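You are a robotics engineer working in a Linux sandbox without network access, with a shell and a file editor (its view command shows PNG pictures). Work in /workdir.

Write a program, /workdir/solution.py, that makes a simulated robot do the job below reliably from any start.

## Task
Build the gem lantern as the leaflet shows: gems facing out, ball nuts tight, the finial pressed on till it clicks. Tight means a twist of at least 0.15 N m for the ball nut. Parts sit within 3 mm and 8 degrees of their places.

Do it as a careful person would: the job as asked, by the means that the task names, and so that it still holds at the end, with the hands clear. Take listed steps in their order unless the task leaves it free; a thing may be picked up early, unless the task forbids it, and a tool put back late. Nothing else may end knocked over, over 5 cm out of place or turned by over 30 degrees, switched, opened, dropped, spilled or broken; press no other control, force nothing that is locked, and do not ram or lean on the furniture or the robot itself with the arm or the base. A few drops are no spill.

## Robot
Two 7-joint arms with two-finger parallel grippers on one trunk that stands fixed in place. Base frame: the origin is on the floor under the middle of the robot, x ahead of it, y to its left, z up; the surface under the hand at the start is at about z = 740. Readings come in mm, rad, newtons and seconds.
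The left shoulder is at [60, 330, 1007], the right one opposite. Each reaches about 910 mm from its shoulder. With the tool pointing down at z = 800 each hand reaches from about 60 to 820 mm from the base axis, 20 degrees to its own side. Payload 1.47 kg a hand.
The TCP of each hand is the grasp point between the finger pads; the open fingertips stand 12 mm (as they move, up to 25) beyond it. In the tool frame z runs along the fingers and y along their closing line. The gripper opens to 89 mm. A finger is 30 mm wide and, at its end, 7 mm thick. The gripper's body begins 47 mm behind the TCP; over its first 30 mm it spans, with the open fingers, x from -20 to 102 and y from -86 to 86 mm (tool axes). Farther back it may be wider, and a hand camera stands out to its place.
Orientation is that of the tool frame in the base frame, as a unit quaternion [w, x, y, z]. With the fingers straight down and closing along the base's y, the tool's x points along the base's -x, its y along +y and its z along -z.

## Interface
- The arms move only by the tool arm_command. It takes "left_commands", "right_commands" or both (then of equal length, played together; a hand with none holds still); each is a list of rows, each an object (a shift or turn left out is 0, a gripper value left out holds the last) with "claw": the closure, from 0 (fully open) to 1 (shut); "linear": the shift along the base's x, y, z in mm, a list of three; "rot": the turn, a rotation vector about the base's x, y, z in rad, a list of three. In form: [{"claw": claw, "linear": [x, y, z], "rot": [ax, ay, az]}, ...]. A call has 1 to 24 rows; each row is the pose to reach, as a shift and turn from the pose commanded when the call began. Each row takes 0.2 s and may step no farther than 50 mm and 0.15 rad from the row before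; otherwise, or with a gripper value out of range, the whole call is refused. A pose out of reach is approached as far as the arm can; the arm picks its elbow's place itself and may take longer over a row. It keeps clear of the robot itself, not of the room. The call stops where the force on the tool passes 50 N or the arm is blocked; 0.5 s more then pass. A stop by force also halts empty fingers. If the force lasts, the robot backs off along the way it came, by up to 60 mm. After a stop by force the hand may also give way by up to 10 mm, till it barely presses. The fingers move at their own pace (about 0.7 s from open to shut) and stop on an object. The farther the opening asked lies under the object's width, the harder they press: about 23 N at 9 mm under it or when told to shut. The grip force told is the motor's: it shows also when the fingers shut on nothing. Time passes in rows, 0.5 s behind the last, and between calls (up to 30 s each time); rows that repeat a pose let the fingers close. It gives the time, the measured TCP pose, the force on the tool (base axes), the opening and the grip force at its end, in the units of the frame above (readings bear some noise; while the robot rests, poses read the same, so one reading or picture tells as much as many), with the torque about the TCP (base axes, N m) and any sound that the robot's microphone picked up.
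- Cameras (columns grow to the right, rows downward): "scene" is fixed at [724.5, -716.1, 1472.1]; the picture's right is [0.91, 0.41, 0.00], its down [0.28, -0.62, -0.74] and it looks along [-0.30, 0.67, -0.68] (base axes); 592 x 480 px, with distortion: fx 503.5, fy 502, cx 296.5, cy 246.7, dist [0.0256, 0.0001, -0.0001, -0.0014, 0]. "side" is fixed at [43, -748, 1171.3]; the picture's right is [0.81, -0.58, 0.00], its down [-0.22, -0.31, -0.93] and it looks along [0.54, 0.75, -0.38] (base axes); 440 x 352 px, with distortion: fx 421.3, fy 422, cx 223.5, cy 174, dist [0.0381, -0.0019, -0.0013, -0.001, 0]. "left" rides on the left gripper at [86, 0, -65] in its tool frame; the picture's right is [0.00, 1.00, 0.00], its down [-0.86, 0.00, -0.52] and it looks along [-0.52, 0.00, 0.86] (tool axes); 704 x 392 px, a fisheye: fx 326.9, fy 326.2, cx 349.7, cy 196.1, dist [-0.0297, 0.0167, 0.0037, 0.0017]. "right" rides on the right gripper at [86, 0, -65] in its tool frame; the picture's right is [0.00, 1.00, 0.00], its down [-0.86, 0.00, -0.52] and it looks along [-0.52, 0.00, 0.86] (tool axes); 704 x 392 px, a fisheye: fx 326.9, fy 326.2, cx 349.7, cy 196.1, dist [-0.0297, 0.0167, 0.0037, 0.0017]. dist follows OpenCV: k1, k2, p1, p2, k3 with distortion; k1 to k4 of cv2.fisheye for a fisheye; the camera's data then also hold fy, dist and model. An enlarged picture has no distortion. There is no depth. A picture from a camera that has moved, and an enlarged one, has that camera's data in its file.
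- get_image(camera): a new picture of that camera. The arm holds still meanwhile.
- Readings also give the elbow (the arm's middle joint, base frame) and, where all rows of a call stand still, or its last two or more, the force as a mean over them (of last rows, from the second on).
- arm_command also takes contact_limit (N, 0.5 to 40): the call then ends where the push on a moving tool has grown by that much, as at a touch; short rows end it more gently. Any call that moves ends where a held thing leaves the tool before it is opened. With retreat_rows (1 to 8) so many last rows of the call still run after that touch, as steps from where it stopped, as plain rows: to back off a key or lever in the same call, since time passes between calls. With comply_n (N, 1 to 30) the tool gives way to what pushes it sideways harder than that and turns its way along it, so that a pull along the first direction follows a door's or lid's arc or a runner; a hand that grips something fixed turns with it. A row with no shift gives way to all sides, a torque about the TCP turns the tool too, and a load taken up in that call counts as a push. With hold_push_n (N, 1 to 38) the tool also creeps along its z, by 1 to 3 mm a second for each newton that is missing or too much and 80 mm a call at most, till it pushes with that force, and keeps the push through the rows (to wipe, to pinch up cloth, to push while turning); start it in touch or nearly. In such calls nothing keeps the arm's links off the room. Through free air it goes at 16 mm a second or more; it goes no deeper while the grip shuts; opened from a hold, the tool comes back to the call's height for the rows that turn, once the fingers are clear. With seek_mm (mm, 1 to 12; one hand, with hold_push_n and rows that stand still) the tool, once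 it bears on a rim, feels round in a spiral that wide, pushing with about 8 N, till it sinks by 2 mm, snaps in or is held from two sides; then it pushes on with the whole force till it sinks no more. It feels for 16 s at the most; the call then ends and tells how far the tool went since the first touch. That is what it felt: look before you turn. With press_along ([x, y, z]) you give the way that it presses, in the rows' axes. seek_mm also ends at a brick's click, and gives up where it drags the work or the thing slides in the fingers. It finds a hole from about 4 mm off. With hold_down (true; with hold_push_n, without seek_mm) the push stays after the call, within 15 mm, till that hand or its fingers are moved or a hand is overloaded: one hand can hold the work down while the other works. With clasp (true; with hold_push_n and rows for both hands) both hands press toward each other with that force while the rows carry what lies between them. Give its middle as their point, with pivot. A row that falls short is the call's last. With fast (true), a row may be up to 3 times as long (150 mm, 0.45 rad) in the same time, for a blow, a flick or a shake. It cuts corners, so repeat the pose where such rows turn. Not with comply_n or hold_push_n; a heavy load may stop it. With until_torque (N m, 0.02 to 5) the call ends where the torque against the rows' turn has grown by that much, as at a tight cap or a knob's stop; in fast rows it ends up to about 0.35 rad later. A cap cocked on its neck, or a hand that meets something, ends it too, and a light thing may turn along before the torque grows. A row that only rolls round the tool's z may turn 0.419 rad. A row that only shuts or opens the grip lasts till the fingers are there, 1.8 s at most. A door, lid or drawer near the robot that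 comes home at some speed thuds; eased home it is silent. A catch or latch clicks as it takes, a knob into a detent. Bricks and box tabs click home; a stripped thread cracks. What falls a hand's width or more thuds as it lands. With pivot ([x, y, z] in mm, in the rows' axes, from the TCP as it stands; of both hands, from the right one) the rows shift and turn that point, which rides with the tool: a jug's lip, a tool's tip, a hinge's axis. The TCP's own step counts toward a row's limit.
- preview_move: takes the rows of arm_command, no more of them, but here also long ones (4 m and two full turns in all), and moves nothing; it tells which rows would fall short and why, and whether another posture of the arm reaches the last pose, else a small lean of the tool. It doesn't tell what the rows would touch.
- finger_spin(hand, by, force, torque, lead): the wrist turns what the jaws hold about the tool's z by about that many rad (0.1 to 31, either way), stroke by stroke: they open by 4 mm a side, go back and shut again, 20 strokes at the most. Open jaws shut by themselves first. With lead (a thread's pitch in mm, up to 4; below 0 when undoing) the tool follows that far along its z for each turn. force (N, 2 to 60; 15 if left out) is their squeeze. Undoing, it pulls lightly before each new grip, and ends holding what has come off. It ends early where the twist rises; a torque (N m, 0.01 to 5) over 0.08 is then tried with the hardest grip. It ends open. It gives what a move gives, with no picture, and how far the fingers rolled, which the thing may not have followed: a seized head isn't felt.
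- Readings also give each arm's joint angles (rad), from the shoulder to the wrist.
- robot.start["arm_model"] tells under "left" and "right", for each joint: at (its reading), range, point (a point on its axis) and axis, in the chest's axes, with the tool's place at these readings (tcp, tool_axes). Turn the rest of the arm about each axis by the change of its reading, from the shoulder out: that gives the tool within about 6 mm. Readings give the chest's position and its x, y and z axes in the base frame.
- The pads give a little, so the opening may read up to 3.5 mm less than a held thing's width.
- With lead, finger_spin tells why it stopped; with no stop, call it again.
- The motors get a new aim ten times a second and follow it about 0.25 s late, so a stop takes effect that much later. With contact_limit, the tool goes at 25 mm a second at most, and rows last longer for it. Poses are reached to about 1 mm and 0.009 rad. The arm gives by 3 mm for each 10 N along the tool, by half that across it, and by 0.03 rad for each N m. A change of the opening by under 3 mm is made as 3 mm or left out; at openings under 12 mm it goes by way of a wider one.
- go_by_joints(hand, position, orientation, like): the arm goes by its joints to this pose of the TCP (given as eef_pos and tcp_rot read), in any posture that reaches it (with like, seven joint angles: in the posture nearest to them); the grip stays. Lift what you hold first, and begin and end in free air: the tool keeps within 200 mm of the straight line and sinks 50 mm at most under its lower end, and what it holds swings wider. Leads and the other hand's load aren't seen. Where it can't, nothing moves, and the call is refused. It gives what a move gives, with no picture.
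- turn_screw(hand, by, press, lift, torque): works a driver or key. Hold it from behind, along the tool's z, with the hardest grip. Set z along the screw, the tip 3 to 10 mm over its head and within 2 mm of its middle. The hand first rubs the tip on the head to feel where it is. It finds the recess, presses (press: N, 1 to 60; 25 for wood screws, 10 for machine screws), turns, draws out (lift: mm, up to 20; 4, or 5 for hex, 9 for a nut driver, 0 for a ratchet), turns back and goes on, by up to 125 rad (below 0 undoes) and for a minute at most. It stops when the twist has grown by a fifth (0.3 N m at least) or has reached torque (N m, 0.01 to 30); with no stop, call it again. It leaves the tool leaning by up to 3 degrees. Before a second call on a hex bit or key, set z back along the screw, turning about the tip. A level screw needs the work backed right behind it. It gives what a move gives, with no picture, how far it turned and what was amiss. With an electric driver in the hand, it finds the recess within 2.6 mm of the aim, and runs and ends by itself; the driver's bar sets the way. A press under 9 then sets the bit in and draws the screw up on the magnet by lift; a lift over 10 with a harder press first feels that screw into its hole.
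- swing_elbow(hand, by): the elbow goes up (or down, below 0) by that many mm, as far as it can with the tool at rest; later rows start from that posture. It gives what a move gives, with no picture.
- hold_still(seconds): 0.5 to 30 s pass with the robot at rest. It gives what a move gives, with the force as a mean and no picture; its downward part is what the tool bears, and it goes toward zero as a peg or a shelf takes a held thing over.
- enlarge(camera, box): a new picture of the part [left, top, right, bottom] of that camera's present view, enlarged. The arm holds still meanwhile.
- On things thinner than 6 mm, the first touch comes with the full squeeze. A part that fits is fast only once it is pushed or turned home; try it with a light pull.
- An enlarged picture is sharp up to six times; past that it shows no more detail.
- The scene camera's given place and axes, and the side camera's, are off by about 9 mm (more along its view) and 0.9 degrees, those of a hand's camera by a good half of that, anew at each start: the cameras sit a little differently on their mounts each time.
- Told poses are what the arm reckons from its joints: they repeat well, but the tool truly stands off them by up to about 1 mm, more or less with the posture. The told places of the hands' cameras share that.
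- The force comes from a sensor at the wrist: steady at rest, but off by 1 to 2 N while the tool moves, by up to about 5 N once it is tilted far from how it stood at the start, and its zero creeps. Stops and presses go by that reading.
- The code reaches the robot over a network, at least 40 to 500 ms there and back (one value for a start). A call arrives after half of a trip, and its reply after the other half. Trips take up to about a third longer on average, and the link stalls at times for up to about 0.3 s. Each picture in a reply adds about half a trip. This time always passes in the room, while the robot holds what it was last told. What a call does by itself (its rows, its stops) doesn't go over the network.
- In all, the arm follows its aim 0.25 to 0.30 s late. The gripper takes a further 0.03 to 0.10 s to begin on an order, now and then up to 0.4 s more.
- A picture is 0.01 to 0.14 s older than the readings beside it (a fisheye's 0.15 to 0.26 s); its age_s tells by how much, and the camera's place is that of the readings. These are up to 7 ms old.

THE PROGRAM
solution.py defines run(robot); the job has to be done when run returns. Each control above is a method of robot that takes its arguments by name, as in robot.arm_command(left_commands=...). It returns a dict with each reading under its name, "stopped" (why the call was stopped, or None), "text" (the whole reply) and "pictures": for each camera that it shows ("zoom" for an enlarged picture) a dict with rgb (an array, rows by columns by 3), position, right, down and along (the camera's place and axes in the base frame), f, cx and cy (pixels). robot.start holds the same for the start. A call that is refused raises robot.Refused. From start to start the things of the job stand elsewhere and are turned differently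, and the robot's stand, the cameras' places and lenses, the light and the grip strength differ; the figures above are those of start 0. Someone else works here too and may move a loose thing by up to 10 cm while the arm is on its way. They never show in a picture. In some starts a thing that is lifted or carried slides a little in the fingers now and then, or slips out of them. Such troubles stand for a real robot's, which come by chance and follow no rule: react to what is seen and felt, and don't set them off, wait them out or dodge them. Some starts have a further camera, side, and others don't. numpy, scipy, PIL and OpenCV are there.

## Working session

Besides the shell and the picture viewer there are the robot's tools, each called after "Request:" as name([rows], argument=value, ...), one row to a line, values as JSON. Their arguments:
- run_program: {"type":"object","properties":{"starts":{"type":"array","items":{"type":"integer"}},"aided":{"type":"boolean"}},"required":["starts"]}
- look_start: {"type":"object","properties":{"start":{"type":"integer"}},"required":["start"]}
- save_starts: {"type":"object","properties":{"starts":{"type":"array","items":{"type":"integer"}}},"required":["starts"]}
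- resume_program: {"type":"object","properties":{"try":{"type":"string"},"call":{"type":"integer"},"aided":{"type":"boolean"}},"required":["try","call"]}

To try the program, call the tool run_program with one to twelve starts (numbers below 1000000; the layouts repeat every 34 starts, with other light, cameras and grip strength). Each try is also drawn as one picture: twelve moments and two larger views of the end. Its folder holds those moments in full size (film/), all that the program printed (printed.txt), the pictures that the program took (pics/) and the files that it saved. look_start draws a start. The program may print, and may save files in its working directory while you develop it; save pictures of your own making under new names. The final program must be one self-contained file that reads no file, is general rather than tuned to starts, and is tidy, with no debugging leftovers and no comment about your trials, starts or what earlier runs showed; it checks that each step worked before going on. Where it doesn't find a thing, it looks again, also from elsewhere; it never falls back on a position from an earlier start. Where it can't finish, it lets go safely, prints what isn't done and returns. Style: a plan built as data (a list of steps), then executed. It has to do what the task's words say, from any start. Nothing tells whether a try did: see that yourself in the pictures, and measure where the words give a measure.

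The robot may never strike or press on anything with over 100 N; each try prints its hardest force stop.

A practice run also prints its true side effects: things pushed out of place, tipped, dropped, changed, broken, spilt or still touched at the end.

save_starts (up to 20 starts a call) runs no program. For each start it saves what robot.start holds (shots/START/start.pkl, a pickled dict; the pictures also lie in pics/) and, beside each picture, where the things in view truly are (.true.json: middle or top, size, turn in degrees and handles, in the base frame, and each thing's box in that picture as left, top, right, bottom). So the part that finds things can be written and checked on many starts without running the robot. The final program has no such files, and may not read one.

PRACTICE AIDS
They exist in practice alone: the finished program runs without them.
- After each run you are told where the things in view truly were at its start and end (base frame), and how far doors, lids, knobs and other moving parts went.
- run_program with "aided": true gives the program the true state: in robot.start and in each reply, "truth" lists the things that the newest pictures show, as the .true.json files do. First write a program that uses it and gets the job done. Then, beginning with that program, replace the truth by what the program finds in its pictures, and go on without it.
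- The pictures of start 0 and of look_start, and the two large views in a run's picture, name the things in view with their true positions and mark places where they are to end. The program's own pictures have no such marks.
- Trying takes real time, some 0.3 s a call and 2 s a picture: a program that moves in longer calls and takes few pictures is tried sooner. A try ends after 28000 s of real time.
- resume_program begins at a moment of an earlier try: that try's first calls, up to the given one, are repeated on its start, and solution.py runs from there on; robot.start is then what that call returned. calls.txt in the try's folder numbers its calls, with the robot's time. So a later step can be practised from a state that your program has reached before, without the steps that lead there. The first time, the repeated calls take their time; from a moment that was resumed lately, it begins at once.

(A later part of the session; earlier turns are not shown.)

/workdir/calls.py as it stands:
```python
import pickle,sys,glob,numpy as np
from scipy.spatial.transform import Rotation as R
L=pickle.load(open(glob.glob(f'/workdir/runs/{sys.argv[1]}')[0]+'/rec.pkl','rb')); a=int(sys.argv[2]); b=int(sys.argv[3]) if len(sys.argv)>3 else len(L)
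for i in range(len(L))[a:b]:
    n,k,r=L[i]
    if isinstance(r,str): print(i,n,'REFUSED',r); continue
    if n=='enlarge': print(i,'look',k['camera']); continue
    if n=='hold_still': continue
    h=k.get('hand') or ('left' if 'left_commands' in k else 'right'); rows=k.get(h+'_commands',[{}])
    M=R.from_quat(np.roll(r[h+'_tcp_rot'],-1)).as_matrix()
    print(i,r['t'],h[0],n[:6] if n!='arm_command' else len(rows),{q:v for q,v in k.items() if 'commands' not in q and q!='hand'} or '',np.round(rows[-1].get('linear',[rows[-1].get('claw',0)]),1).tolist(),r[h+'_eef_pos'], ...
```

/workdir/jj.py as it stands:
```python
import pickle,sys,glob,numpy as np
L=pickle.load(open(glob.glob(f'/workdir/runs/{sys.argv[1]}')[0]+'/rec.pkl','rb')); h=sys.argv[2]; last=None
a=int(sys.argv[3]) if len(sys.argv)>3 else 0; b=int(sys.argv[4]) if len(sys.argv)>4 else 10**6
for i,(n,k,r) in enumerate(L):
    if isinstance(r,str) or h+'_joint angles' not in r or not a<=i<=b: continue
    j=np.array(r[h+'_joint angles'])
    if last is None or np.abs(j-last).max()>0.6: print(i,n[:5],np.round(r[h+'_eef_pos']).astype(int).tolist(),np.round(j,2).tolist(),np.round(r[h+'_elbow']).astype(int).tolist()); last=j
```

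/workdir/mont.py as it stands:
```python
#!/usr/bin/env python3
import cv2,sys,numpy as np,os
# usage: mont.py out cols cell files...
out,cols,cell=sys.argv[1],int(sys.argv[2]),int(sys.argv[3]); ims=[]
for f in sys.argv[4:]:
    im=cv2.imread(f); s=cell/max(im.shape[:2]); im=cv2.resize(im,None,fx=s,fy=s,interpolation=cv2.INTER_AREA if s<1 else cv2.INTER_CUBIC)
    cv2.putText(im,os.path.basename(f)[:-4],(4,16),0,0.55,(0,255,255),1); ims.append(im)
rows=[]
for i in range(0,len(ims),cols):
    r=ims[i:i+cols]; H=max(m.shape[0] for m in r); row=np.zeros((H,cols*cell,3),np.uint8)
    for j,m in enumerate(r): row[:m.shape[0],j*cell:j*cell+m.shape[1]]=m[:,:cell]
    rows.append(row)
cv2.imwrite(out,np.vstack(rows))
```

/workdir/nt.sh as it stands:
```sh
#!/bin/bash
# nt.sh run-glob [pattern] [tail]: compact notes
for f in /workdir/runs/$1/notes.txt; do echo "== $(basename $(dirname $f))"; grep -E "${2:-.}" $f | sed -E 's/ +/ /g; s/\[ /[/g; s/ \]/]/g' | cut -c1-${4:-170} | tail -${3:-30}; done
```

Request:
run_program(starts=[136,138,154,137,139,140,142,144,145,146,147,149])

```text
start 136: the program ran to its end; ended at 923 s after 564 calls; force stops 0; side effects: none; picture: runs/026_start136/film.png
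truly, at the start (base frame, mm): lantern base middle [682.0, 92.0, 804.0], turned -114.0 degrees; grooved post middle [472.0, 397.0, 802.0], turned -72.0 degrees; gem pane middle [446.0, 285.0, 793.0], turned -88.0 degrees; grooved post middle [521.0, 414.0, 802.0], turned -72.0 degrees; gem pane middle [494.0, 287.0, 793.0], turned -88.0 degrees; grooved post middle [570.0, 430.0, 802.0], turned -72.0 degrees; gem pane middle [590.0, 290.0, 793.0], turned -88.0 degrees; grooved post middle [619.0, 446.0, 802.0], turned -72.0 degrees; gem pane middle [542.0, 288.0, 793.0], turned -88.0 degrees; votive holder middle [676.0, -75.0, 756.0], turned 73.0 degrees; votive candle middle [779.0, -281.0, 779.0], turned 120.0 degrees; lantern top middle [484.0, -8.0, 749.0], turned -155.0 degrees; lantern dome middle [435.0, -337.0, 762.0], turned -138.0 degrees; ball nut middle [586.0, -316.0, 752.0], turned -24.0 degrees; ball nut middle [586.0, -374.0, 752.0], turned -92.0 degrees; ball nut middle [844.0, -129.0, 752.0], turned 117.0 degrees
truly, at the end (base frame, mm): lantern base middle [624.0, 115.0, 804.0], turned -114.0 degrees; grooved post middle [601.0, 173.0, 804.0], turned -20.0 degrees; gem pane middle [490.0, 192.0, 743.0], turned -102.0 degrees; grooved post middle [566.0, 92.0, 804.0], turned -23.0 degrees; gem pane middle [607.0, 73.0, 805.0], turned -23.0 degrees; grooved post middle [647.0, 57.0, 804.0], turned -24.0 degrees; gem pane middle [583.0, 132.0, 805.0], turned -114.0 degrees; grooved post middle [682.0, 137.0, 804.0], turned -23.0 degrees; gem pane middle [542.0, 288.0, 793.0], turned -88.0 degrees; votive holder middle [625.0, 115.0, 774.0], turned 140.0 degrees; votive candle middle [625.0, 114.0, 801.0], turned 157.0 degrees; lantern top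 middle [484.0, -8.0, 749.0], turned -155.0 degrees; lantern dome middle [435.0, -337.0, 762.0], turned -138.0 degrees; ball nut middle [586.0, -316.0, 752.0], turned -24.0 degrees; ball nut middle [586.0, -374.0, 752.0], turned -92.0 degrees; ball nut middle [844.0, -129.0, 752.0], turned 117.0 degrees
Could not fit a pane: no pane can be taken to its place.
Not done: fit a pane; fit a pane; fit a top; fit a nut; tighten a nut; fit a nut; tighten a nut; fit a nut; tighten a nut; fit a nut; tighten a nut; fit a dome; fit a finial; press home a finial

start 138: the program ran to its end; ended at 1439 s after 570 calls; force stops 0; side effects: none; picture: runs/026_start138/film.png
truly, at the start (base frame, mm): lantern base middle [677.0, 54.0, 804.0], turned 118.0 degrees; grooved post middle [543.0, 373.0, 802.0], turned -83.0 degrees; gem pane middle [561.0, 239.0, 793.0], turned -102.0 degrees; grooved post middle [595.0, 379.0, 802.0], turned -83.0 degrees; gem pane middle [608.0, 229.0, 793.0], turned -102.0 degrees; grooved post middle [646.0, 385.0, 802.0], turned -83.0 degrees; gem pane middle [702.0, 209.0, 793.0], turned -102.0 degrees; grooved post middle [698.0, 392.0, 802.0], turned -83.0 degrees; gem pane middle [655.0, 219.0, 793.0], turned -102.0 degrees; votive holder middle [590.0, -254.0, 756.0], turned 146.0 degrees; votive candle middle [660.0, -142.0, 779.0], turned 73.0 degrees; lantern top middle [438.0, -61.0, 749.0], turned -7.0 degrees; lantern dome middle [666.0, -213.0, 762.0], turned -5.0 degrees; ball nut middle [444.0, -164.0, 752.0], turned 8.0 degrees; ball nut middle [521.0, -271.0, 752.0], turned -18.0 degrees; ball nut middle [550.0, 44.0, 752.0], turned 35.0 degrees
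truly, at the end (base frame, mm): lantern base middle [627.0, 78.0, 804.0], turned 115.0 degrees; grooved post middle [649.0, 136.0, 804.0], turned -64.0 degrees; gem pane middle [608.0, 118.0, 805.0], turned -155.0 degrees; grooved post middle [569.0, 99.0, 804.0], turned -154.0 degrees; gem pane middle [587.0, 58.0, 805.0], turned -65.0 degrees; grooved post middle [607.0, 19.0, 804.0], turned -65.0 degrees; gem pane middle [648.0, 37.0, 805.0], turned 25.0 degrees; grooved post middle [686.0, 57.0, 804.0], turned -65.0 degrees; gem pane middle [669.0, 97.0, 805.0], turned 115.0 degrees; votive holder middle [628.0, 78.0, 774.0], turned 112.0 degrees; votive candle middle [628.0, 79.0, 801.0], turned 38.0 degrees; lantern top middle [628.0, 78.0, 863.0], turned 25.0 degrees; lantern dome middle [666.0, -213.0, 762.0], turned -5.0 degrees; ball nut middle [569.0, 99.0, 871.0], turned 33.0 degrees; ball nut middle [521.0, -271.0, 752.0], turned -18.0 degrees; ball nut middle [648.0, 136.0, 871.0], turned 43.0 degrees
Could not tighten a nut: the left arm stopped short: out of reach.
Not done: tighten a nut; fit a nut; tighten a nut; fit a nut; tighten a nut; fit a dome; fit a finial; press home a finial

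start 154: the program ran to its end; ended at 1940 s after 788 calls; force stops 0; side effects: none; picture: runs/026_start154/film.png
truly, at the start (base frame, mm): lantern base middle [478.0, 119.0, 804.0], turned 67.0 degrees; grooved post middle [566.0, 475.0, 802.0], turned -93.0 degrees; gem pane middle [532.0, 326.0, 793.0], turned -102.0 degrees; grooved post middle [618.0, 472.0, 802.0], turned -93.0 degrees; gem pane middle [579.0, 316.0, 793.0], turned -102.0 degrees; grooved post middle [670.0, 469.0, 802.0], turned -93.0 degrees; gem pane middle [673.0, 297.0, 793.0], turned -102.0 degrees; grooved post middle [722.0, 466.0, 802.0], turned -93.0 degrees; gem pane middle [626.0, 307.0, 793.0], turned -102.0 degrees; votive holder middle [644.0, 84.0, 756.0], turned 153.0 degrees; votive candle middle [385.0, -174.0, 779.0], turned -85.0 degrees; lantern top middle [425.0, -64.0, 749.0], turned 83.0 degrees; lantern dome middle [459.0, -224.0, 762.0], turned 126.0 degrees; ball nut middle [690.0, -251.0, 752.0], turned 85.0 degrees; ball nut middle [633.0, 9.0, 752.0], turned 57.0 degrees; ball nut middle [735.0, 111.0, 752.0], turned -173.0 degrees
truly, at the end (base frame, mm): lantern base middle [478.0, 119.0, 804.0], turned 67.0 degrees; grooved post middle [455.0, 177.0, 804.0], turned -23.0 degrees; gem pane middle [437.0, 136.0, 805.0], turned -114.0 degrees; grooved post middle [420.0, 96.0, 804.0], turned -24.0 degrees; gem pane middle [497.0, 161.0, 805.0], turned 157.0 degrees; grooved post middle [501.0, 61.0, 804.0], turned -22.0 degrees; gem pane middle [520.0, 101.0, 805.0], turned 66.0 degrees; grooved post middle [536.0, 142.0, 804.0], turned -114.0 degrees; gem pane middle [460.0, 77.0, 805.0], turned -23.0 degrees; votive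 holder middle [478.0, 119.0, 774.0], turned -171.0 degrees; votive candle middle [477.0, 119.0, 801.0], turned -18.0 degrees; lantern top middle [478.0, 118.0, 863.0], turned 156.0 degrees; lantern dome middle [479.0, 119.0, 887.0], turned 148.0 degrees; ball nut middle [501.0, 61.0, 871.0], turned 74.0 degrees; ball nut middle [455.0, 177.0, 871.0], turned 64.0 degrees; ball nut middle [420.0, 96.0, 871.0], turned -168.0 degrees
The lantern is built.

start 137: the program ran to its end; ended at 1069 s after 517 calls; force stops 0; side effects: none; picture: runs/026_start137/film.png
truly, at the start (base frame, mm): lantern base middle [625.0, 169.0, 804.0], turned -176.0 degrees; grooved post middle [554.0, 433.0, 802.0], turned -65.0 degrees; gem pane middle [559.0, 309.0, 793.0], turned -90.0 degrees; grooved post middle [601.0, 455.0, 802.0], turned -65.0 degrees; gem pane middle [607.0, 309.0, 793.0], turned -90.0 degrees; grooved post middle [648.0, 477.0, 802.0], turned -65.0 degrees; gem pane middle [703.0, 309.0, 793.0], turned -90.0 degrees; grooved post middle [695.0, 499.0, 802.0], turned -65.0 degrees; gem pane middle [655.0, 309.0, 793.0], turned -90.0 degrees; votive holder middle [588.0, -3.0, 756.0], turned 104.0 degrees; votive candle middle [673.0, 56.0, 779.0], turned 56.0 degrees; lantern top middle [444.0, 85.0, 749.0], turned -105.0 degrees; lantern dome middle [429.0, -126.0, 762.0], turned -103.0 degrees; ball nut middle [792.0, -137.0, 752.0], turned 97.0 degrees; ball nut middle [507.0, -128.0, 752.0], turned 19.0 degrees; ball nut middle [630.0, -268.0, 752.0], turned 41.0 degrees
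truly, at the end (base frame, mm): lantern base middle [625.0, 169.0, 804.0], turned -176.0 degrees; grooved post middle [667.0, 215.0, 804.0], turned -87.0 degrees; gem pane middle [623.0, 214.0, 805.0], turned -177.0 degrees; grooved post middle [579.0, 210.0, 804.0], turned -86.0 degrees; gem pane middle [581.0, 166.0, 805.0], turned -87.0 degrees; grooved post middle [584.0, 122.0, 804.0], turned -88.0 degrees; gem pane middle [629.0, 123.0, 805.0], turned 4.0 degrees; grooved post middle [672.0, 128.0, 804.0], turned 2.0 degrees; gem pane middle [671.0, 172.0, 805.0], turned 94.0 degrees; votive holder middle [625.0, 169.0, 774.0], turned 123.0 degrees; votive candle middle [626.0, 168.0, 801.0], turned 104.0 degrees; lantern top middle [626.0, 168.0, 863.0], turned -87.0 degrees; lantern dome middle [429.0, -126.0, 762.0], turned -103.0 degrees; ball nut middle [792.0, -137.0, 752.0], turned 97.0 degrees; ball nut middle [503.0, -131.0, 752.0], turned 30.0 degrees; ball nut middle [630.0, -268.0, 752.0], turned 41.0 degrees
Could not fit a nut: the fingers did not close on the nut.
Not done: fit a nut; tighten a nut; fit a nut; tighten a nut; fit a nut; tighten a nut; fit a nut; tighten a nut; fit a dome; fit a finial; press home a finial

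start 139: the program ran to its end; ended at 1808 s after 747 calls; force stops 0; side effects: none; picture: runs/026_start139/film.png
truly, at the start (base frame, mm): lantern base middle [623.0, 103.0, 804.0], turned 175.0 degrees; grooved post middle [437.0, 366.0, 802.0], turned -80.0 degrees; gem pane middle [557.0, 246.0, 793.0], turned -92.0 degrees; grooved post middle [488.0, 375.0, 802.0], turned -80.0 degrees; gem pane middle [605.0, 245.0, 793.0], turned -92.0 degrees; grooved post middle [539.0, 384.0, 802.0], turned -80.0 degrees; gem pane middle [701.0, 242.0, 793.0], turned -92.0 degrees; grooved post middle [591.0, 393.0, 802.0], turned -80.0 degrees; gem pane middle [653.0, 243.0, 793.0], turned -92.0 degrees; votive holder middle [390.0, -127.0, 756.0], turned 144.0 degrees; votive candle middle [501.0, 57.0, 779.0], turned -45.0 degrees; lantern top middle [517.0, -81.0, 749.0], turned 27.0 degrees; lantern dome middle [770.0, -182.0, 762.0], turned 11.0 degrees; ball nut middle [397.0, -309.0, 752.0], turned 28.0 degrees; ball nut middle [642.0, -171.0, 752.0], turned -82.0 degrees; ball nut middle [484.0, -201.0, 752.0], turned 40.0 degrees
truly, at the end (base frame, mm): lantern base middle [621.0, 104.0, 804.0], turned 175.0 degrees; grooved post middle [573.0, 64.0, 804.0], turned -98.0 degrees; gem pane middle [576.0, 109.0, 805.0], turned -95.0 degrees; grooved post middle [581.0, 152.0, 804.0], turned -95.0 degrees; gem pane middle [617.0, 58.0, 805.0], turned -6.0 degrees; grooved post middle [661.0, 55.0, 804.0], turned -95.0 degrees; gem pane middle [667.0, 99.0, 805.0], turned 85.0 degrees; grooved post middle [669.0, 143.0, 804.0], turned -95.0 degrees; gem pane middle [625.0, 149.0, 805.0], turned 174.0 degrees; votive holder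 middle [622.0, 103.0, 774.0], turned 168.0 degrees; votive candle middle [622.0, 104.0, 801.0], turned -20.0 degrees; lantern top middle [621.0, 103.0, 863.0], turned 85.0 degrees; lantern dome middle [621.0, 103.0, 887.0], turned 37.0 degrees; ball nut middle [661.0, 56.0, 871.0], turned 80.0 degrees; ball nut middle [669.0, 143.0, 871.0], turned -47.0 degrees; ball nut middle [582.0, 152.0, 871.0], turned 61.0 degrees
The lantern is built.

start 140: the program ran to its end; ended at 1968 s after 791 calls; force stops 0; side effects: none; picture: runs/026_start140/film.png
truly, at the start (base frame, mm): lantern base middle [641.0, 72.0, 804.0], turned 99.0 degrees; grooved post middle [570.0, 389.0, 802.0], turned -60.0 degrees; gem pane middle [459.0, 282.0, 793.0], turned -92.0 degrees; grooved post middle [614.0, 415.0, 802.0], turned -60.0 degrees; gem pane middle [507.0, 281.0, 793.0], turned -92.0 degrees; grooved post middle [659.0, 441.0, 802.0], turned -60.0 degrees; gem pane middle [602.0, 277.0, 793.0], turned -92.0 degrees; grooved post middle [704.0, 467.0, 802.0], turned -60.0 degrees; gem pane middle [554.0, 279.0, 793.0], turned -92.0 degrees; votive holder middle [750.0, -33.0, 756.0], turned 7.0 degrees; votive candle middle [434.0, -196.0, 779.0], turned 21.0 degrees; lantern top middle [493.0, -87.0, 749.0], turned 16.0 degrees; lantern dome middle [649.0, -287.0, 762.0], turned 144.0 degrees; ball nut middle [544.0, -253.0, 752.0], turned 31.0 degrees; ball nut middle [689.0, -149.0, 752.0], turned 21.0 degrees; ball nut middle [679.0, -207.0, 752.0], turned 158.0 degrees
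truly, at the end (base frame, mm): lantern base middle [616.0, 100.0, 804.0], turned 99.0 degrees; grooved post middle [653.0, 150.0, 804.0], turned -81.0 degrees; gem pane middle [623.0, 54.0, 805.0], turned 9.0 degrees; grooved post middle [565.0, 136.0, 804.0], turned -81.0 degrees; gem pane middle [661.0, 107.0, 805.0], turned 99.0 degrees; grooved post middle [579.0, 49.0, 804.0], turned -81.0 degrees; gem pane middle [609.0, 145.0, 805.0], turned -171.0 degrees; grooved post middle [666.0, 63.0, 804.0], turned -81.0 degrees; gem pane middle [571.0, 92.0, 805.0], turned -81.0 degrees; votive holder middle [616.0, 99.0, 774.0], turned 61.0 degrees; votive candle middle [616.0, 99.0, 801.0], turned 60.0 degrees; lantern top middle [615.0, 99.0, 863.0], turned 99.0 degrees; lantern dome middle [616.0, 99.0, 887.0], turned -176.0 degrees; ball nut middle [652.0, 150.0, 871.0], turned 83.0 degrees; ball nut middle [579.0, 49.0, 871.0], turned -4.0 degrees; ball nut middle [565.0, 136.0, 871.0], turned 163.0 degrees
The lantern is built.

start 142: the program ran to its end; ended at 814 s after 521 calls; force stops 0; side effects: none; picture: runs/026_start142/film.png
truly, at the start (base frame, mm): lantern base middle [566.0, 73.0, 804.0], turned -5.0 degrees; grooved post middle [543.0, 424.0, 802.0], turned -101.0 degrees; gem pane middle [534.0, 257.0, 793.0], turned -77.0 degrees; grooved post middle [594.0, 414.0, 802.0], turned -101.0 degrees; gem pane middle [581.0, 267.0, 793.0], turned -77.0 degrees; grooved post middle [644.0, 404.0, 802.0], turned -101.0 degrees; gem pane middle [675.0, 289.0, 793.0], turned -77.0 degrees; grooved post middle [695.0, 393.0, 802.0], turned -101.0 degrees; gem pane middle [628.0, 278.0, 793.0], turned -77.0 degrees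; votive holder middle [733.0, 148.0, 756.0], turned -111.0 degrees; votive candle middle [721.0, 2.0, 779.0], turned 109.0 degrees; lantern top middle [508.0, -130.0, 749.0], turned -20.0 degrees; lantern dome middle [641.0, -233.0, 762.0], turned 101.0 degrees; ball nut middle [778.0, -371.0, 752.0], turned -12.0 degrees; ball nut middle [754.0, -104.0, 752.0], turned -178.0 degrees; ball nut middle [704.0, -135.0, 752.0], turned 36.0 degrees
truly, at the end (base frame, mm): lantern base middle [565.0, 73.0, 804.0], turned -4.0 degrees; grooved post middle [518.0, 32.0, 804.0], turned -96.0 degrees; gem pane middle [533.0, 257.0, 793.0], turned -78.0 degrees; grooved post middle [524.0, 120.0, 804.0], turned -95.0 degrees; gem pane middle [561.0, 27.0, 805.0], turned -4.0 degrees; grooved post middle [606.0, 25.0, 804.0], turned -94.0 degrees; gem pane middle [520.0, 76.0, 805.0], turned -94.0 degrees; grooved post middle [612.0, 113.0, 804.0], turned -94.0 degrees; gem pane middle [628.0, 277.0, 793.0], turned -78.0 degrees; votive holder middle [566.0, 73.0, 774.0], turned -114.0 degrees; votive candle middle [565.0, 72.0, 801.0], turned 45.0 degrees; lantern top middle [508.0, -130.0, 749.0], turned -20.0 degrees; lantern dome middle [641.0, -233.0, 762.0], turned 101.0 degrees; ball nut middle [778.0, -371.0, 752.0], turned -12.0 degrees; ball nut middle [754.0, -104.0, 752.0], turned -178.0 degrees; ball nut middle [704.0, -135.0, 752.0], turned 36.0 degrees
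Could not fit a pane: the pane met something above its place.
Not done: fit a pane; fit a pane; fit a top; fit a nut; tighten a nut; fit a nut; tighten a nut; fit a nut; tighten a nut; fit a nut; tighten a nut; fit a dome; fit a finial; press home a finial

start 144: the program ran to its end; ended at 2000 s after 757 calls; force stops 0; side effects: none; picture: runs/026_start144/film.png
truly, at the start (base frame, mm): lantern base middle [626.0, 157.0, 804.0], turned 71.0 degrees; grooved post middle [397.0, 465.0, 802.0], turned -85.0 degrees; gem pane middle [392.0, 338.0, 793.0], turned -97.0 degrees; grooved post middle [449.0, 469.0, 802.0], turned -85.0 degrees; gem pane middle [440.0, 332.0, 793.0], turned -97.0 degrees; grooved post middle [500.0, 474.0, 802.0], turned -85.0 degrees; gem pane middle [535.0, 321.0, 793.0], turned -97.0 degrees; grooved post middle [552.0, 478.0, 802.0], turned -85.0 degrees; gem pane middle [488.0, 327.0, 793.0], turned -97.0 degrees; votive holder middle [655.0, -106.0, 756.0], turned -143.0 degrees; votive candle middle [755.0, -269.0, 779.0], turned -6.0 degrees; lantern top middle [466.0, 127.0, 749.0], turned -2.0 degrees; lantern dome middle [730.0, -199.0, 762.0], turned -8.0 degrees; ball nut middle [736.0, -77.0, 752.0], turned -3.0 degrees; ball nut middle [594.0, -253.0, 752.0], turned -27.0 degrees; ball nut middle [460.0, -177.0, 752.0], turned 154.0 degrees
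truly, at the end (base frame, mm): lantern base middle [625.0, 157.0, 804.0], turned 72.0 degrees; grooved post middle [681.0, 186.0, 804.0], turned -109.0 degrees; gem pane middle [669.0, 143.0, 805.0], turned 72.0 degrees; grooved post middle [654.0, 102.0, 804.0], turned -19.0 degrees; gem pane middle [640.0, 201.0, 805.0], turned 162.0 degrees; grooved post middle [570.0, 129.0, 804.0], turned -18.0 degrees; gem pane middle [583.0, 171.0, 805.0], turned -108.0 degrees; grooved post middle [597.0, 213.0, 804.0], turned -16.0 degrees; gem pane middle [612.0, 114.0, 805.0], turned -18.0 degrees; votive holder middle [626.0, 157.0, 774.0], turned -69.0 degrees; votive candle middle [626.0, 156.0, 801.0], turned 81.0 degrees; lantern top middle [626.0, 158.0, 863.0], turned 73.0 degrees; lantern dome middle [626.0, 157.0, 887.0], turned 19.0 degrees; ball nut middle [681.0, 186.0, 871.0], turned 35.0 degrees; ball nut middle [570.0, 129.0, 871.0], turned -35.0 degrees; ball nut middle [597.0, 213.0, 871.0], turned 164.0 degrees
The lantern is built.

start 145: the program ran to its end; ended at 1767 s after 773 calls; force stops 0; side effects: none; picture: runs/026_start145/film.png
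truly, at the start (base frame, mm): lantern base middle [484.0, 97.0, 804.0], turned 151.0 degrees; grooved post middle [542.0, 456.0, 802.0], turned -111.0 degrees; gem pane middle [538.0, 283.0, 793.0], turned -91.0 degrees; grooved post middle [590.0, 437.0, 802.0], turned -111.0 degrees; gem pane middle [586.0, 282.0, 793.0], turned -91.0 degrees; grooved post middle [638.0, 418.0, 802.0], turned -111.0 degrees; gem pane middle [682.0, 279.0, 793.0], turned -91.0 degrees; grooved post middle [686.0, 399.0, 802.0], turned -111.0 degrees; gem pane middle [634.0, 280.0, 793.0], turned -91.0 degrees; votive holder middle [633.0, 49.0, 756.0], turned -129.0 degrees; votive candle middle [641.0, -38.0, 779.0], turned 43.0 degrees; lantern top middle [492.0, -156.0, 749.0], turned -102.0 degrees; lantern dome middle [473.0, -279.0, 762.0], turned 21.0 degrees; ball nut middle [390.0, -135.0, 752.0], turned 149.0 degrees; ball nut middle [754.0, -45.0, 752.0], turned 22.0 degrees; ball nut middle [753.0, 29.0, 752.0], turned -49.0 degrees
truly, at the end (base frame, mm): lantern base middle [485.0, 97.0, 804.0], turned 152.0 degrees; grooved post middle [426.0, 79.0, 804.0], turned -119.0 degrees; gem pane middle [446.0, 118.0, 805.0], turned -118.0 degrees; grooved post middle [467.0, 157.0, 804.0], turned -27.0 degrees; gem pane middle [465.0, 58.0, 805.0], turned -27.0 degrees; grooved post middle [504.0, 38.0, 804.0], turned -30.0 degrees; gem pane middle [526.0, 77.0, 805.0], turned 63.0 degrees; grooved post middle [545.0, 116.0, 804.0], turned -120.0 degrees; gem pane middle [507.0, 138.0, 805.0], turned 153.0 degrees; votive holder middle [486.0, 97.0, 774.0], turned -111.0 degrees; votive candle middle [487.0, 98.0, 801.0], turned 49.0 degrees; lantern top middle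 [485.0, 98.0, 863.0], turned -118.0 degrees; lantern dome middle [486.0, 99.0, 887.0], turned 40.0 degrees; ball nut middle [467.0, 157.0, 871.0], turned 151.0 degrees; ball nut middle [504.0, 38.0, 871.0], turned -54.0 degrees; ball nut middle [545.0, 116.0, 871.0], turned -20.0 degrees
The lantern is built.

start 146: the program ran to its end; ended at 1847 s after 747 calls; force stops 0; side effects: none; picture: runs/026_start146/film.png
truly, at the start (base frame, mm): lantern base middle [587.0, 54.0, 804.0], turned -106.0 degrees; grooved post middle [465.0, 371.0, 802.0], turned -77.0 degrees; gem pane middle [457.0, 238.0, 793.0], turned -102.0 degrees; grooved post middle [515.0, 383.0, 802.0], turned -77.0 degrees; gem pane middle [504.0, 228.0, 793.0], turned -102.0 degrees; grooved post middle [566.0, 394.0, 802.0], turned -77.0 degrees; gem pane middle [598.0, 207.0, 793.0], turned -102.0 degrees; grooved post middle [616.0, 406.0, 802.0], turned -77.0 degrees; gem pane middle [551.0, 218.0, 793.0], turned -102.0 degrees; votive holder middle [418.0, 3.0, 756.0], turned -153.0 degrees; votive candle middle [724.0, 22.0, 779.0], turned -127.0 degrees; lantern top middle [468.0, -155.0, 749.0], turned -90.0 degrees; lantern dome middle [457.0, -310.0, 762.0], turned -95.0 degrees; ball nut middle [375.0, -297.0, 752.0], turned -108.0 degrees; ball nut middle [686.0, -69.0, 752.0], turned -65.0 degrees; ball nut middle [571.0, -242.0, 752.0], turned 137.0 degrees
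truly, at the end (base frame, mm): lantern base middle [586.0, 53.0, 804.0], turned -107.0 degrees; grooved post middle [557.0, 107.0, 804.0], turned -17.0 degrees; gem pane middle [543.0, 66.0, 805.0], turned -107.0 degrees; grooved post middle [531.0, 23.0, 804.0], turned -106.0 degrees; gem pane middle [573.0, 9.0, 805.0], turned -16.0 degrees; grooved post middle [615.0, -2.0, 804.0], turned -20.0 degrees; gem pane middle [630.0, 40.0, 805.0], turned 73.0 degrees; grooved post middle [641.0, 82.0, 804.0], turned -17.0 degrees; gem pane middle [599.0, 96.0, 805.0], turned 163.0 degrees; votive holder middle [586.0, 53.0, 774.0], turned -110.0 degrees; votive candle middle [587.0, 53.0, 801.0], turned -85.0 degrees; lantern top middle [587.0, 52.0, 863.0], turned -17.0 degrees; lantern dome middle [587.0, 52.0, 887.0], turned -82.0 degrees; ball nut middle [557.0, 108.0, 871.0], turned -49.0 degrees; ball nut middle [641.0, 82.0, 871.0], turned -156.0 degrees; ball nut middle [615.0, -2.0, 871.0], turned 120.0 degrees
The lantern is built.

start 147: the program ran to its end; ended at 1908 s after 775 calls; force stops 0; side effects: none; picture: runs/026_start147/film.png
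truly, at the start (base frame, mm): lantern base middle [657.0, 104.0, 804.0], turned 10.0 degrees; grooved post middle [456.0, 373.0, 802.0], turned -77.0 degrees; gem pane middle [553.0, 263.0, 793.0], turned -99.0 degrees; grooved post middle [506.0, 384.0, 802.0], turned -77.0 degrees; gem pane middle [600.0, 255.0, 793.0], turned -99.0 degrees; grooved post middle [556.0, 396.0, 802.0], turned -77.0 degrees; gem pane middle [695.0, 240.0, 793.0], turned -99.0 degrees; grooved post middle [607.0, 408.0, 802.0], turned -77.0 degrees; gem pane middle [647.0, 247.0, 793.0], turned -99.0 degrees; votive holder middle [664.0, -179.0, 756.0], turned 135.0 degrees; votive candle middle [666.0, -46.0, 779.0], turned -88.0 degrees; lantern top middle [496.0, 6.0, 749.0], turned -20.0 degrees; lantern dome middle [576.0, -171.0, 762.0], turned -152.0 degrees; ball nut middle [442.0, -193.0, 752.0], turned -158.0 degrees; ball nut middle [420.0, -139.0, 752.0], turned -169.0 degrees; ball nut middle [387.0, -311.0, 752.0], turned -17.0 degrees
truly, at the end (base frame, mm): lantern base middle [620.0, 120.0, 804.0], turned 10.0 degrees; grooved post middle [656.0, 170.0, 804.0], turned -80.0 degrees; gem pane middle [613.0, 164.0, 805.0], turned -170.0 degrees; grooved post middle [569.0, 155.0, 804.0], turned -78.0 degrees; gem pane middle [576.0, 111.0, 805.0], turned -80.0 degrees; grooved post middle [585.0, 69.0, 804.0], turned -80.0 degrees; gem pane middle [628.0, 75.0, 805.0], turned 10.0 degrees; grooved post middle [671.0, 83.0, 804.0], turned -80.0 degrees; gem pane middle [666.0, 127.0, 805.0], turned 100.0 degrees; votive holder middle [621.0, 120.0, 774.0], turned 176.0 degrees; votive candle middle [620.0, 119.0, 801.0], turned 27.0 degrees; lantern top middle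 [620.0, 120.0, 863.0], turned 10.0 degrees; lantern dome middle [621.0, 119.0, 887.0], turned -81.0 degrees; ball nut middle [656.0, 171.0, 871.0], turned -134.0 degrees; ball nut middle [569.0, 155.0, 871.0], turned -165.0 degrees; ball nut middle [671.0, 84.0, 871.0], turned 19.0 degrees
The lantern is built.

start 149: the program ran to its end; ended at 1847 s after 684 calls; force stops 0; side effects: ln tip is still touched; picture: runs/026_start149/film.png
truly, at the start (base frame, mm): lantern base middle [493.0, 51.0, 804.0], turned -46.0 degrees; grooved post middle [409.0, 347.0, 802.0], turned -73.0 degrees; gem pane middle [406.0, 242.0, 793.0], turned -106.0 degrees; grooved post middle [459.0, 363.0, 802.0], turned -73.0 degrees; gem pane middle [452.0, 228.0, 793.0], turned -106.0 degrees; grooved post middle [508.0, 378.0, 802.0], turned -73.0 degrees; gem pane middle [544.0, 201.0, 793.0], turned -106.0 degrees; grooved post middle [558.0, 393.0, 802.0], turned -73.0 degrees; gem pane middle [498.0, 215.0, 793.0], turned -106.0 degrees; votive holder middle [581.0, -82.0, 756.0], turned 18.0 degrees; votive candle middle [538.0, -242.0, 779.0], turned -92.0 degrees; lantern top middle [398.0, -196.0, 749.0], turned -32.0 degrees; lantern dome middle [661.0, -359.0, 762.0], turned 99.0 degrees; ball nut middle [480.0, -338.0, 752.0], turned 81.0 degrees; ball nut middle [516.0, -77.0, 752.0], turned 16.0 degrees; ball nut middle [461.0, -408.0, 752.0], turned 19.0 degrees
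truly, at the end (base frame, mm): lantern base middle [493.0, 51.0, 804.0], turned -46.0 degrees; grooved post middle [492.0, -11.0, 804.0], turned -49.0 degrees; gem pane middle [462.0, 84.0, 805.0], turned -136.0 degrees; grooved post middle [430.0, 52.0, 804.0], turned -45.0 degrees; gem pane middle [525.0, 83.0, 805.0], turned 134.0 degrees; grooved post middle [555.0, 50.0, 804.0], turned -136.0 degrees; gem pane middle [525.0, 18.0, 805.0], turned 44.0 degrees; grooved post middle [494.0, 114.0, 804.0], turned -136.0 degrees; gem pane middle [460.0, 20.0, 805.0], turned -46.0 degrees; votive holder middle [493.0, 51.0, 774.0], turned 17.0 degrees; votive candle middle [493.0, 52.0, 801.0], turned -93.0 degrees; lantern top middle [493.0, 51.0, 863.0], turned 44.0 degrees; lantern dome middle [494.0, 51.0, 887.0], turned 127.0 degrees; ball nut middle [492.0, -11.0, 871.0], turned 77.0 degrees; ball nut middle [555.0, 50.0, 871.0], turned -107.0 degrees; ball nut middle [431.0, 52.0, 871.0], turned 12.0 degrees
Could not fit a finial: go_by_joints was refused: it found no way there; nothing moved.
Not done: fit a finial; press home a finial
```

```bash
cd /workdir; python3 st.py '026_*' t | cut -c1-210; grep -c again runs/026_*/notes.txt | tr '\n' ' '
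```

```text
026_start136 stopover plan holder inf right [480. 148.]
026_start136 TROUBLE 153.9 the holder is no longer where it was
026_start136 stopover plan holder inf right [478. 146.]
026_start136 TROUBLE 702.6 the pane slipped out of the fingers
026_start136 TROUBLE 784.0 the pane is no longer where it was
026_start136 TROUBLE 863.1 the pane is no longer where it was
026_start136 TROUBLE 923.4 no pane can be taken to its place
026_start137 TROUBLE 907.0 the nut slipped out of the fingers
026_start137 TROUBLE 1016.9 the fingers did not close on the nut
026_start137 TROUBLE 1039.1 the fingers did not close on the nut
026_start137 TROUBLE 1059.7 the fingers did not close on the nut
026_start138 TROUBLE 1429.5 the nut is no longer where it was
026_start138 TROUBLE 1431.8 the left arm stopped short: out of reach
026_start138 TROUBLE 1433.1 the left arm stopped short: out of reach
026_start138 TROUBLE 1434.4 the left arm stopped short: out of reach
026_start138 TROUBLE 1435.8 the left arm stopped short: out of reach
026_start138 TROUBLE 1437.0 the left arm stopped short: out of reach
026_start138 TROUBLE 1438.1 the left arm stopped short: out of reach
026_start138 TROUBLE 1439.3 the left arm stopped short: out of reach
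026_start139 TROUBLE 1727.8 the fingers did not close on the finial
026_start140 stopover plan holder inf right [474. 108.]
026_start140 stopover plan finial inf left [470. -57.]
026_start142 slide post 1.18 5.13 -0.21 d023
026_start142 slide post -0.28 -6.62 -0.07 d024
026_start142 slide pane 8.29 1.8 0.6 d045
026_start142 TROUBLE 603.9 the pane met something above its place
026_start142   lead met -1.5 6 [ 0.7 -0.4  0. ]
026_start142 TROUBLE 684.6 the pane did not go in
026_start142 slide pane 8.59 -2.21 0.2 d049
026_start142 lantern off pane [3.4, -0.9, 1.18] d049
026_start142 slide pane -12.15 5.64 -5.67 d050
026_start142 slide pane -3.68 -4.43 -1.62 d051
026_start142   lead met -1.5 -0.8 [ 0.2 -0.7  0.2]
026_start142 TROUBLE 768.0 the pane did not go in
026_start142 slide pane 6.36 0.09 6.71 d053
026_start142 lantern off pane [-4.71, 0.97, -0.05] d053
026_start142 TROUBLE 784.7 the pane met something above its place
026_start144 stopover plan holder inf right [480. -30.]
026_start144 stopover plan candle inf right [480. -30.]
026_start144 slide finial 2.27 -2.86 3.3 d109
026_start145 slide post -0.64 8.31 -0.61 d028
026_start145   lead met 0 -9 [-0.8  0.2  0.1]
026_start145 TROUBLE 1686.8 the fingers did not close on the finial
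026_start146 stopover plan candle 8.64 left [438.  40.]
026_start146 stopover plan finial inf right [420. -95.]
026_start147 stopover plan holder inf right [ 492. -122.]
026_start147   lead met 1.0 -5 [-1.7  0.5 -1.1]
026_start149 TROUBLE 1843.7 go_by_joints was refused: it found no way there; nothing moved
026_start149 TROUBLE 1843.7 go_by_joints was refused: it found no way there; nothing moved
026_start149 TROUBLE 1843.7 go_by_joints was refused: it found no way there; nothing moved
026_start149 TROUBLE 1843.7 go_by_joints was refused: it found no way there; nothing moved
026_start149 TROUBLE 1843.7 go_by_joints was refused: it found no way there; nothing moved
026_start149 TROUBLE 1843.7 go_by_joints was refused: it found no way there; nothing moved
026_start149 TROUBLE 1843.7 go_by_joints was refused: it found no way there; nothing moved
026_start149 TROUBLE 1843.7 go_by_joints was refused: it found no way there; nothing moved
026_start154 TROUBLE 805.8 the nut is no longer where it was
026_start154 TROUBLE 1856.6 the fingers did not close on the finial
base see [(0.72, 'start147d001'), (0.84, 'start136d003')] | align min  | pecks [] of 0 z 
holder see [(0.01, 'start136d004'), (0.9, 'start149d001')] | align min [0.78, 0.65, 0.76, 0.84] | pecks [3] of 12 z (-0.05, 1.18)
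candle see [(0.91, 'start137d006'), (0.95, 'start140d013')] | align min [0.78, 0.7, 0.71, 0.71] | pecks [] of 12 z (1.53, 2.07)
post see [(0.87, 'start142d012'), (0.9, 'start139d021')] | align min [0.75, 0.71, 0.76, 0.68] | pecks [2, 9] of 48 z (-1.0, 2.28)
pane see [(0.1, 'start136d050'), (0.14, 'start136d051')] | align min [0.51, 0.26, 0.45, 0.48] | pecks [3, 17, 17, 11] of 46 z (-1.34, 92.6)
top see [(0.56, 'start137d051'), (0.56, 'start147d058')] | align min [0.73, 0.64, 0.73, 0.76] | pecks [2] of 10 z (-0.24, 2.1)
nut see [(0.36, 'start138d082'), (0.43, 'start154d056')] | align min [0.72, 0.0, 0.63, 0.65] | pecks [] of 34 z (1.47, 6.91)
dome see [(0.78, 'start149d097'), (0.84, 'start154d097')] | align min [0.71, 0.69, 0.72, 0.64] | pecks [] of 8 z (-1.08, -0.41)
finial see [(0.6, 'start149d102'), (0.62, 'start139d101')] | align min [0.73, 0.63, 0.74, 0.59] | pecks [] of 7 z (0.61, 1.87)
gems 0.24727212273056703
runs/026_start136/notes.txt:0 runs/026_start137/notes.txt:0 runs/026_start138/notes.txt:0 runs/026_start139/notes.txt:2 runs/026_start140/notes.txt:1 runs/026_start142/notes.txt:0 runs/026_start144/notes.txt:1 runs/026_start145/notes.txt:1 runs/026_start146/notes.txt:1 runs/026_start147/notes.txt:2 runs/026_start149/notes.txt:0 runs/026_start154/notes.txt:1 
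```

```bash
cd /workdir; ./nt.sh 026_start137 . 22 150; for r in 139 145 154; do grep -B4 -A5 "did not close" runs/026_start$r/notes.txt | grep -E "grip|see" | sed -E 's/ +/ /g' | cut -c1-120; echo; done; grep -h -A3 "^see finial" runs/026_*/notes.txt | grep grip | awk '{print $2}' | tr '\n' ' '; echo; grep -h -A1 "^see nut" runs/026_*/notes.txt | grep grip | awk '{print $2}' | tr '\n' ' '
```

```text
== 026_start137
plan nut 3.03 left None
see nut left [506.82 -127.85 740.] [-0.35 0.2 0.] 0.0 0.94 d056
see nut left [506.4 -127.88 738.36] [-0.42 -0.03 -1.64] 0.0 1.0 d057
 grip 22.3 [-0.4 0.3 0.6] 23.8 14.83
TROUBLE 907.0 the nut slipped out of the fingers
nut [((0.7), 0.6, [509.0, -128.0], 0), ((0.73), (0.88), [509.0, -127.0], 0)]
plan nut 3.03 left None
see nut left [508.73 -127.47 740.] [-0.12 -0.11 0.] 0.0 0.7 d058
see nut left [509.69 -125.54 739.94] [0.96 1.93 -0.06] 0.0 0.83 d059
 grip 26.6 [-0.6 0.1 1.] 26.7 14.59
TROUBLE 1016.9 the fingers did not close on the nut
plan nut 3.03 left None
see nut left [502.96 -130.76 739.94] [-6.73 -5.21 0.] 0.0 0.84 d060
see nut left [502.54 -130.27 738.54] [-0.42 0.49 -1.4] 0.0 0.87 d061
 grip 26.6 [-0.6 0.5 0.8] 26.4 15.17
TROUBLE 1039.1 the fingers did not close on the nut
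plan nut 3.03 left None
see nut left [502.48 -131.06 738.54] [-0.06 -0.79 0.] 0.0 0.82 d062
see nut left [502.31 -130.68 737.99] [-0.17 0.37 -0.55] 0.0 0.89 d063
 grip 26.6 [-0.9 0.5 0.6] 26.6 14.95
TROUBLE 1059.7 the fingers did not close on the nut
STEP 15 515 withdraw 151
see finial right [ 651.14 -375.3 749.5 ] [-1.35 10.05 0. ] 90.0 0.62 d101
see finial right [ 652.53 -383.12 749.56] [ 1.39 -7.82 0.06] 90.0 0.83 d102
 grip 21.6 [-0.1 -0.6 0.2] 28.1 45.0
see finial right [ 646.83 -381.43 749.56] [-5.7 1.7 0. ] 90.0 0.94 d103
see finial right [ 645.4 -380.58 749.41] [-1.43 0.85 -0.14] 90.0 0.99 d104
 grip 20.1 [-0.4 -0.6 0.3] 25.6 44.9

see finial right [ 390.73 -183.8 749.5 ] [1.78 1.81 0. ] 90.0 0.71 d102
see finial right [ 386.37 -183.79 749.71] [-4.36 0.01 0.21] 90.0 0.86 d103
 grip 21.9 [ 0.3 0.9 -1.1] 27.8 45.01
see finial right [ 387.23 -186.34 749.71] [ 0.86 -2.55 0. ] 90.0 0.94 d104
see finial right [ 386.79 -187.82 749.62] [-0.45 -1.48 -0.09] 90.0 1.0 d105
 grip 19.5 [ 0.3 0.8 -1.3] 27.9 44.82

see finial right [ 538.38 -248.23 749.5 ] [-3.25 1.61 0. ] 90.0 0.71 d102
see finial right [ 534.03 -250.31 749.92] [-4.35 -2.08 0.42] 90.0 0.73 d103
 grip 21.9 [ 0.4 -0.8 -0.1] 27.5 45.12
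see finial right [ 537.84 -251.91 749.92] [ 3.81 -1.6 0. ] 90.0 0.95 d104
see finial right [ 538.85 -251.81 749.74] [ 1. 0.09 -0.18] 90.0 1.0 d105
 grip 19.7 [ 0.4 -0.8 -0.3] 26.8 44.93

21.6 20.1 19.2 20.8 19.2 19.6 20.8 19.2 21.9 19.5 19.2 20.8 19.5 19.2 21.2 19.2 20.8 21.9 19.7 19.2 
22.3 26.6 26.6 26.6 22.7 22.7 22.7 22.8 22.4 22.8 22.8 22.0 22.8 22.4 22.8 22.8 22.4 22.8 22.8 22.8 22.5 22.8 22.8 22.7 22.7 22.7 22.4 22.8 22.8 22.8 22.8 22.9 22.5 22.9 22.1 22.7 22.7 22.4 22.7 
```

```bash
cd /workdir; python3 mont.py tmp/o.png 5 300 runs/026_start137/d05[789].jpg runs/026_start137/d06[01].jpg runs/026_start139/d10[1234].jpg runs/026_start145/d10[2345].jpg runs/026_start154/d10[23].jpg
```

```text
(no output)
```

View /workdir/tmp/o.png

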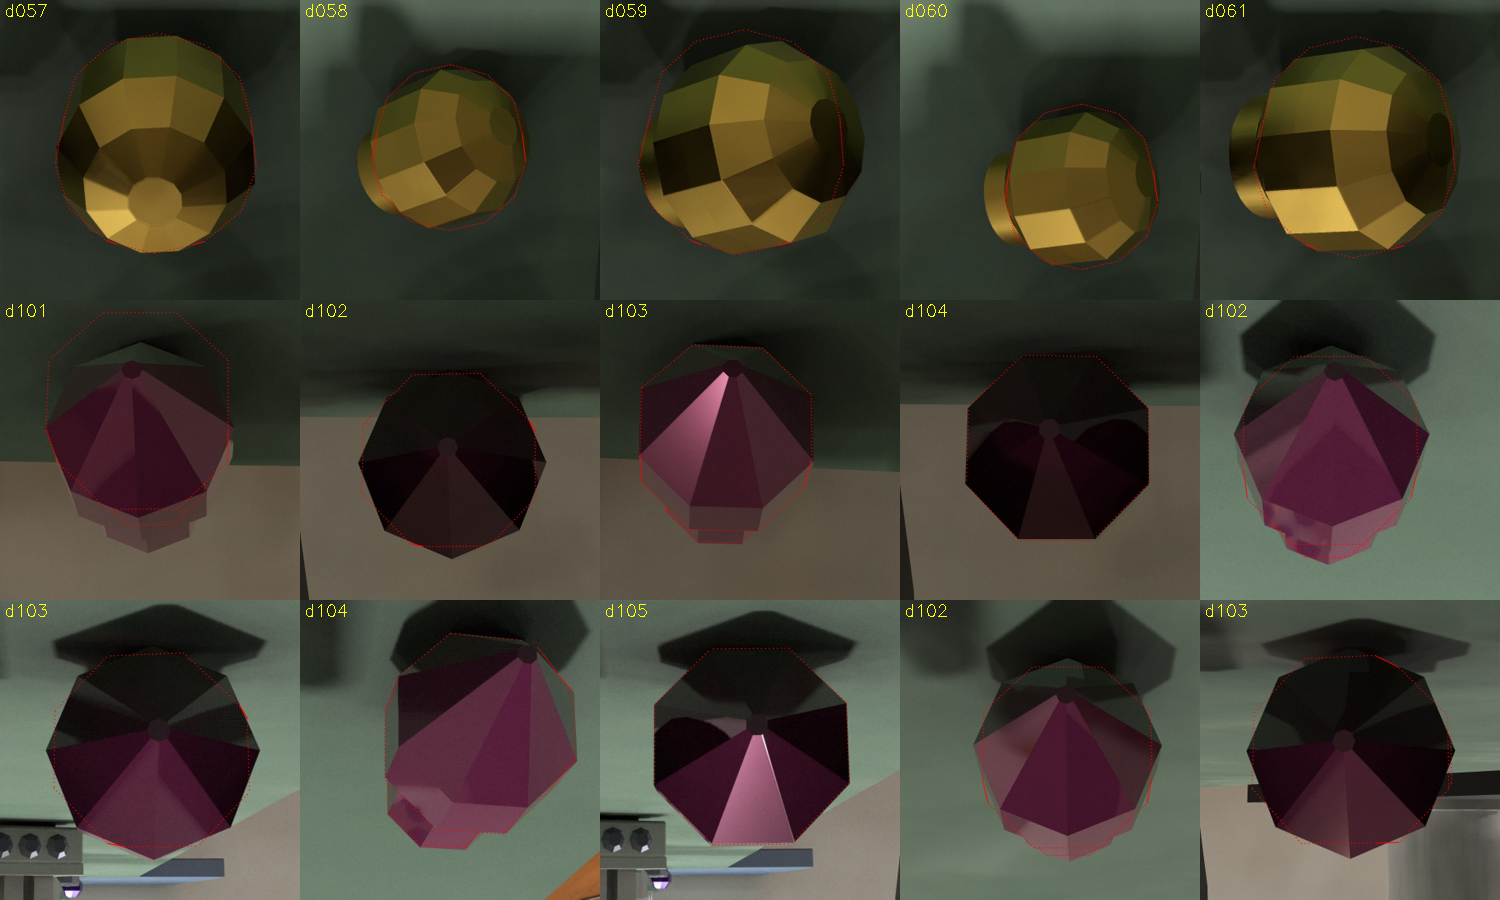

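```bash
cd /workdir; ./nt.sh 026_start138 . 19 170 | head -12; python3 calls.py 026_start138 552 566 | cut -c1-170; python3 jj.py 026_start138 left 530 | tail -5; python3 mont.py tmp/o.png 5 300 runs/026_start138/d07[89].jpg runs/026_start138/d08[012].jpg
```

```text
== 026_start138
see nut left [569.61 93.5 862.59] [-1.24 -0.47 -0.17] 0.0 1.0 d077
STEP 17 543 tighten 159
see nut left [569.78 94.07 862.76] [-1.07 0.09 0.] 0.0 0.99 d078
see nut left [569.71 94.1 863.3] [-0.07 0.04 0.53] 0.0 0.89 d079
spin fingers rolled: 14.992 | strokes: 6
see nut left [569.54 93.52 861.89] [-0.17 -0.58 -1.41] 0.0 0.9 d080
spin fingers rolled: 14.992 | strokes: 7
see nut left [569.52 93.88 859.99] [-0.02 0.35 -1.89] 0.0 0.88 d081
spin fingers rolled: 9.599 | strokes: 8
see nut left [570.43 95.72 859.7] [0.91 1.85 -0.29] 0.0 0.36 d082
TROUBLE 1429.5 the nut is no longer where it was
552 1252.7 l 1  [-0.1, -0.2, -2.3] [569.5, 94.1, 891.6] yaw -167 tilt 0 F [0.0, -1.0, 0.8] w 38.9 
553 1302.8 l finger {'by': 15, 'force': 15, 'torque': 0.25, 'lead': 0.8} [0] [569.0, 94.7, 889.3] yaw 52 tilt 0 F [0.2, -1.1, 1.0] w 34.8 
555 look left
556 1306.1 l 1  [0.2, -1.5, 0.5] [569.2, 93.6, 889.6] yaw 52 tilt 0 F [0.2, -1.2, 1.0] w 34.8 
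557 1364.4 l finger {'by': 15, 'force': 15, 'torque': 0.25, 'lead': 0.8} [0] [568.5, 94.8, 888.1] yaw 92 tilt 1 F [-0.1, -1.1, 0.8] w 34.3 
559 look left
560 1367.6 l 1  [0.7, -1.3, -0.2] [569.8, 93.9, 888.4] yaw 92 tilt 1 F [-0.2, -1.4, 0.7] w 34.3 
561 1428.2 l finger {'by': 15, 'force': 15, 'torque': 0.25, 'lead': 0.8} [0] [568.7, 99.1, 888.0] yaw -62 tilt 1 F [0.1, -1.1, 0.7] w 33.5 
563 look left
564 1431.8 l 22  [-59.7, 105.3, 158.0] [568.5, 101.1, 908.0] yaw -61 tilt 1 F [-0.2, -0.9, 0.3] w 33.5 
565 1433.1 l 22  [-66.2, 116.3, 138.0] [568.7, 101.4, 935.7] yaw -61 tilt 0 F [0.1, -1.3, 0.7] w 33.5 
530 arm_c [570, 93, 923] [-0.48, 0.92, 1.46, 1.68, -1.16, 1.55, 2.14] [295, 392, 1179]
545 arm_c [571, 94, 937] [-0.57, 1.08, 1.6, 1.62, -1.08, 1.57, 1.26] [305, 425, 1147]
553 finge [569, 95, 889] [-0.3, 0.54, 0.88, 1.76, -0.48, 1.06, -1.47] [243, 344, 1241]
561 finge [569, 99, 888] [-0.56, 1.38, 1.74, 1.68, -1.37, 1.73, -3.08] [329, 439, 1071]
```

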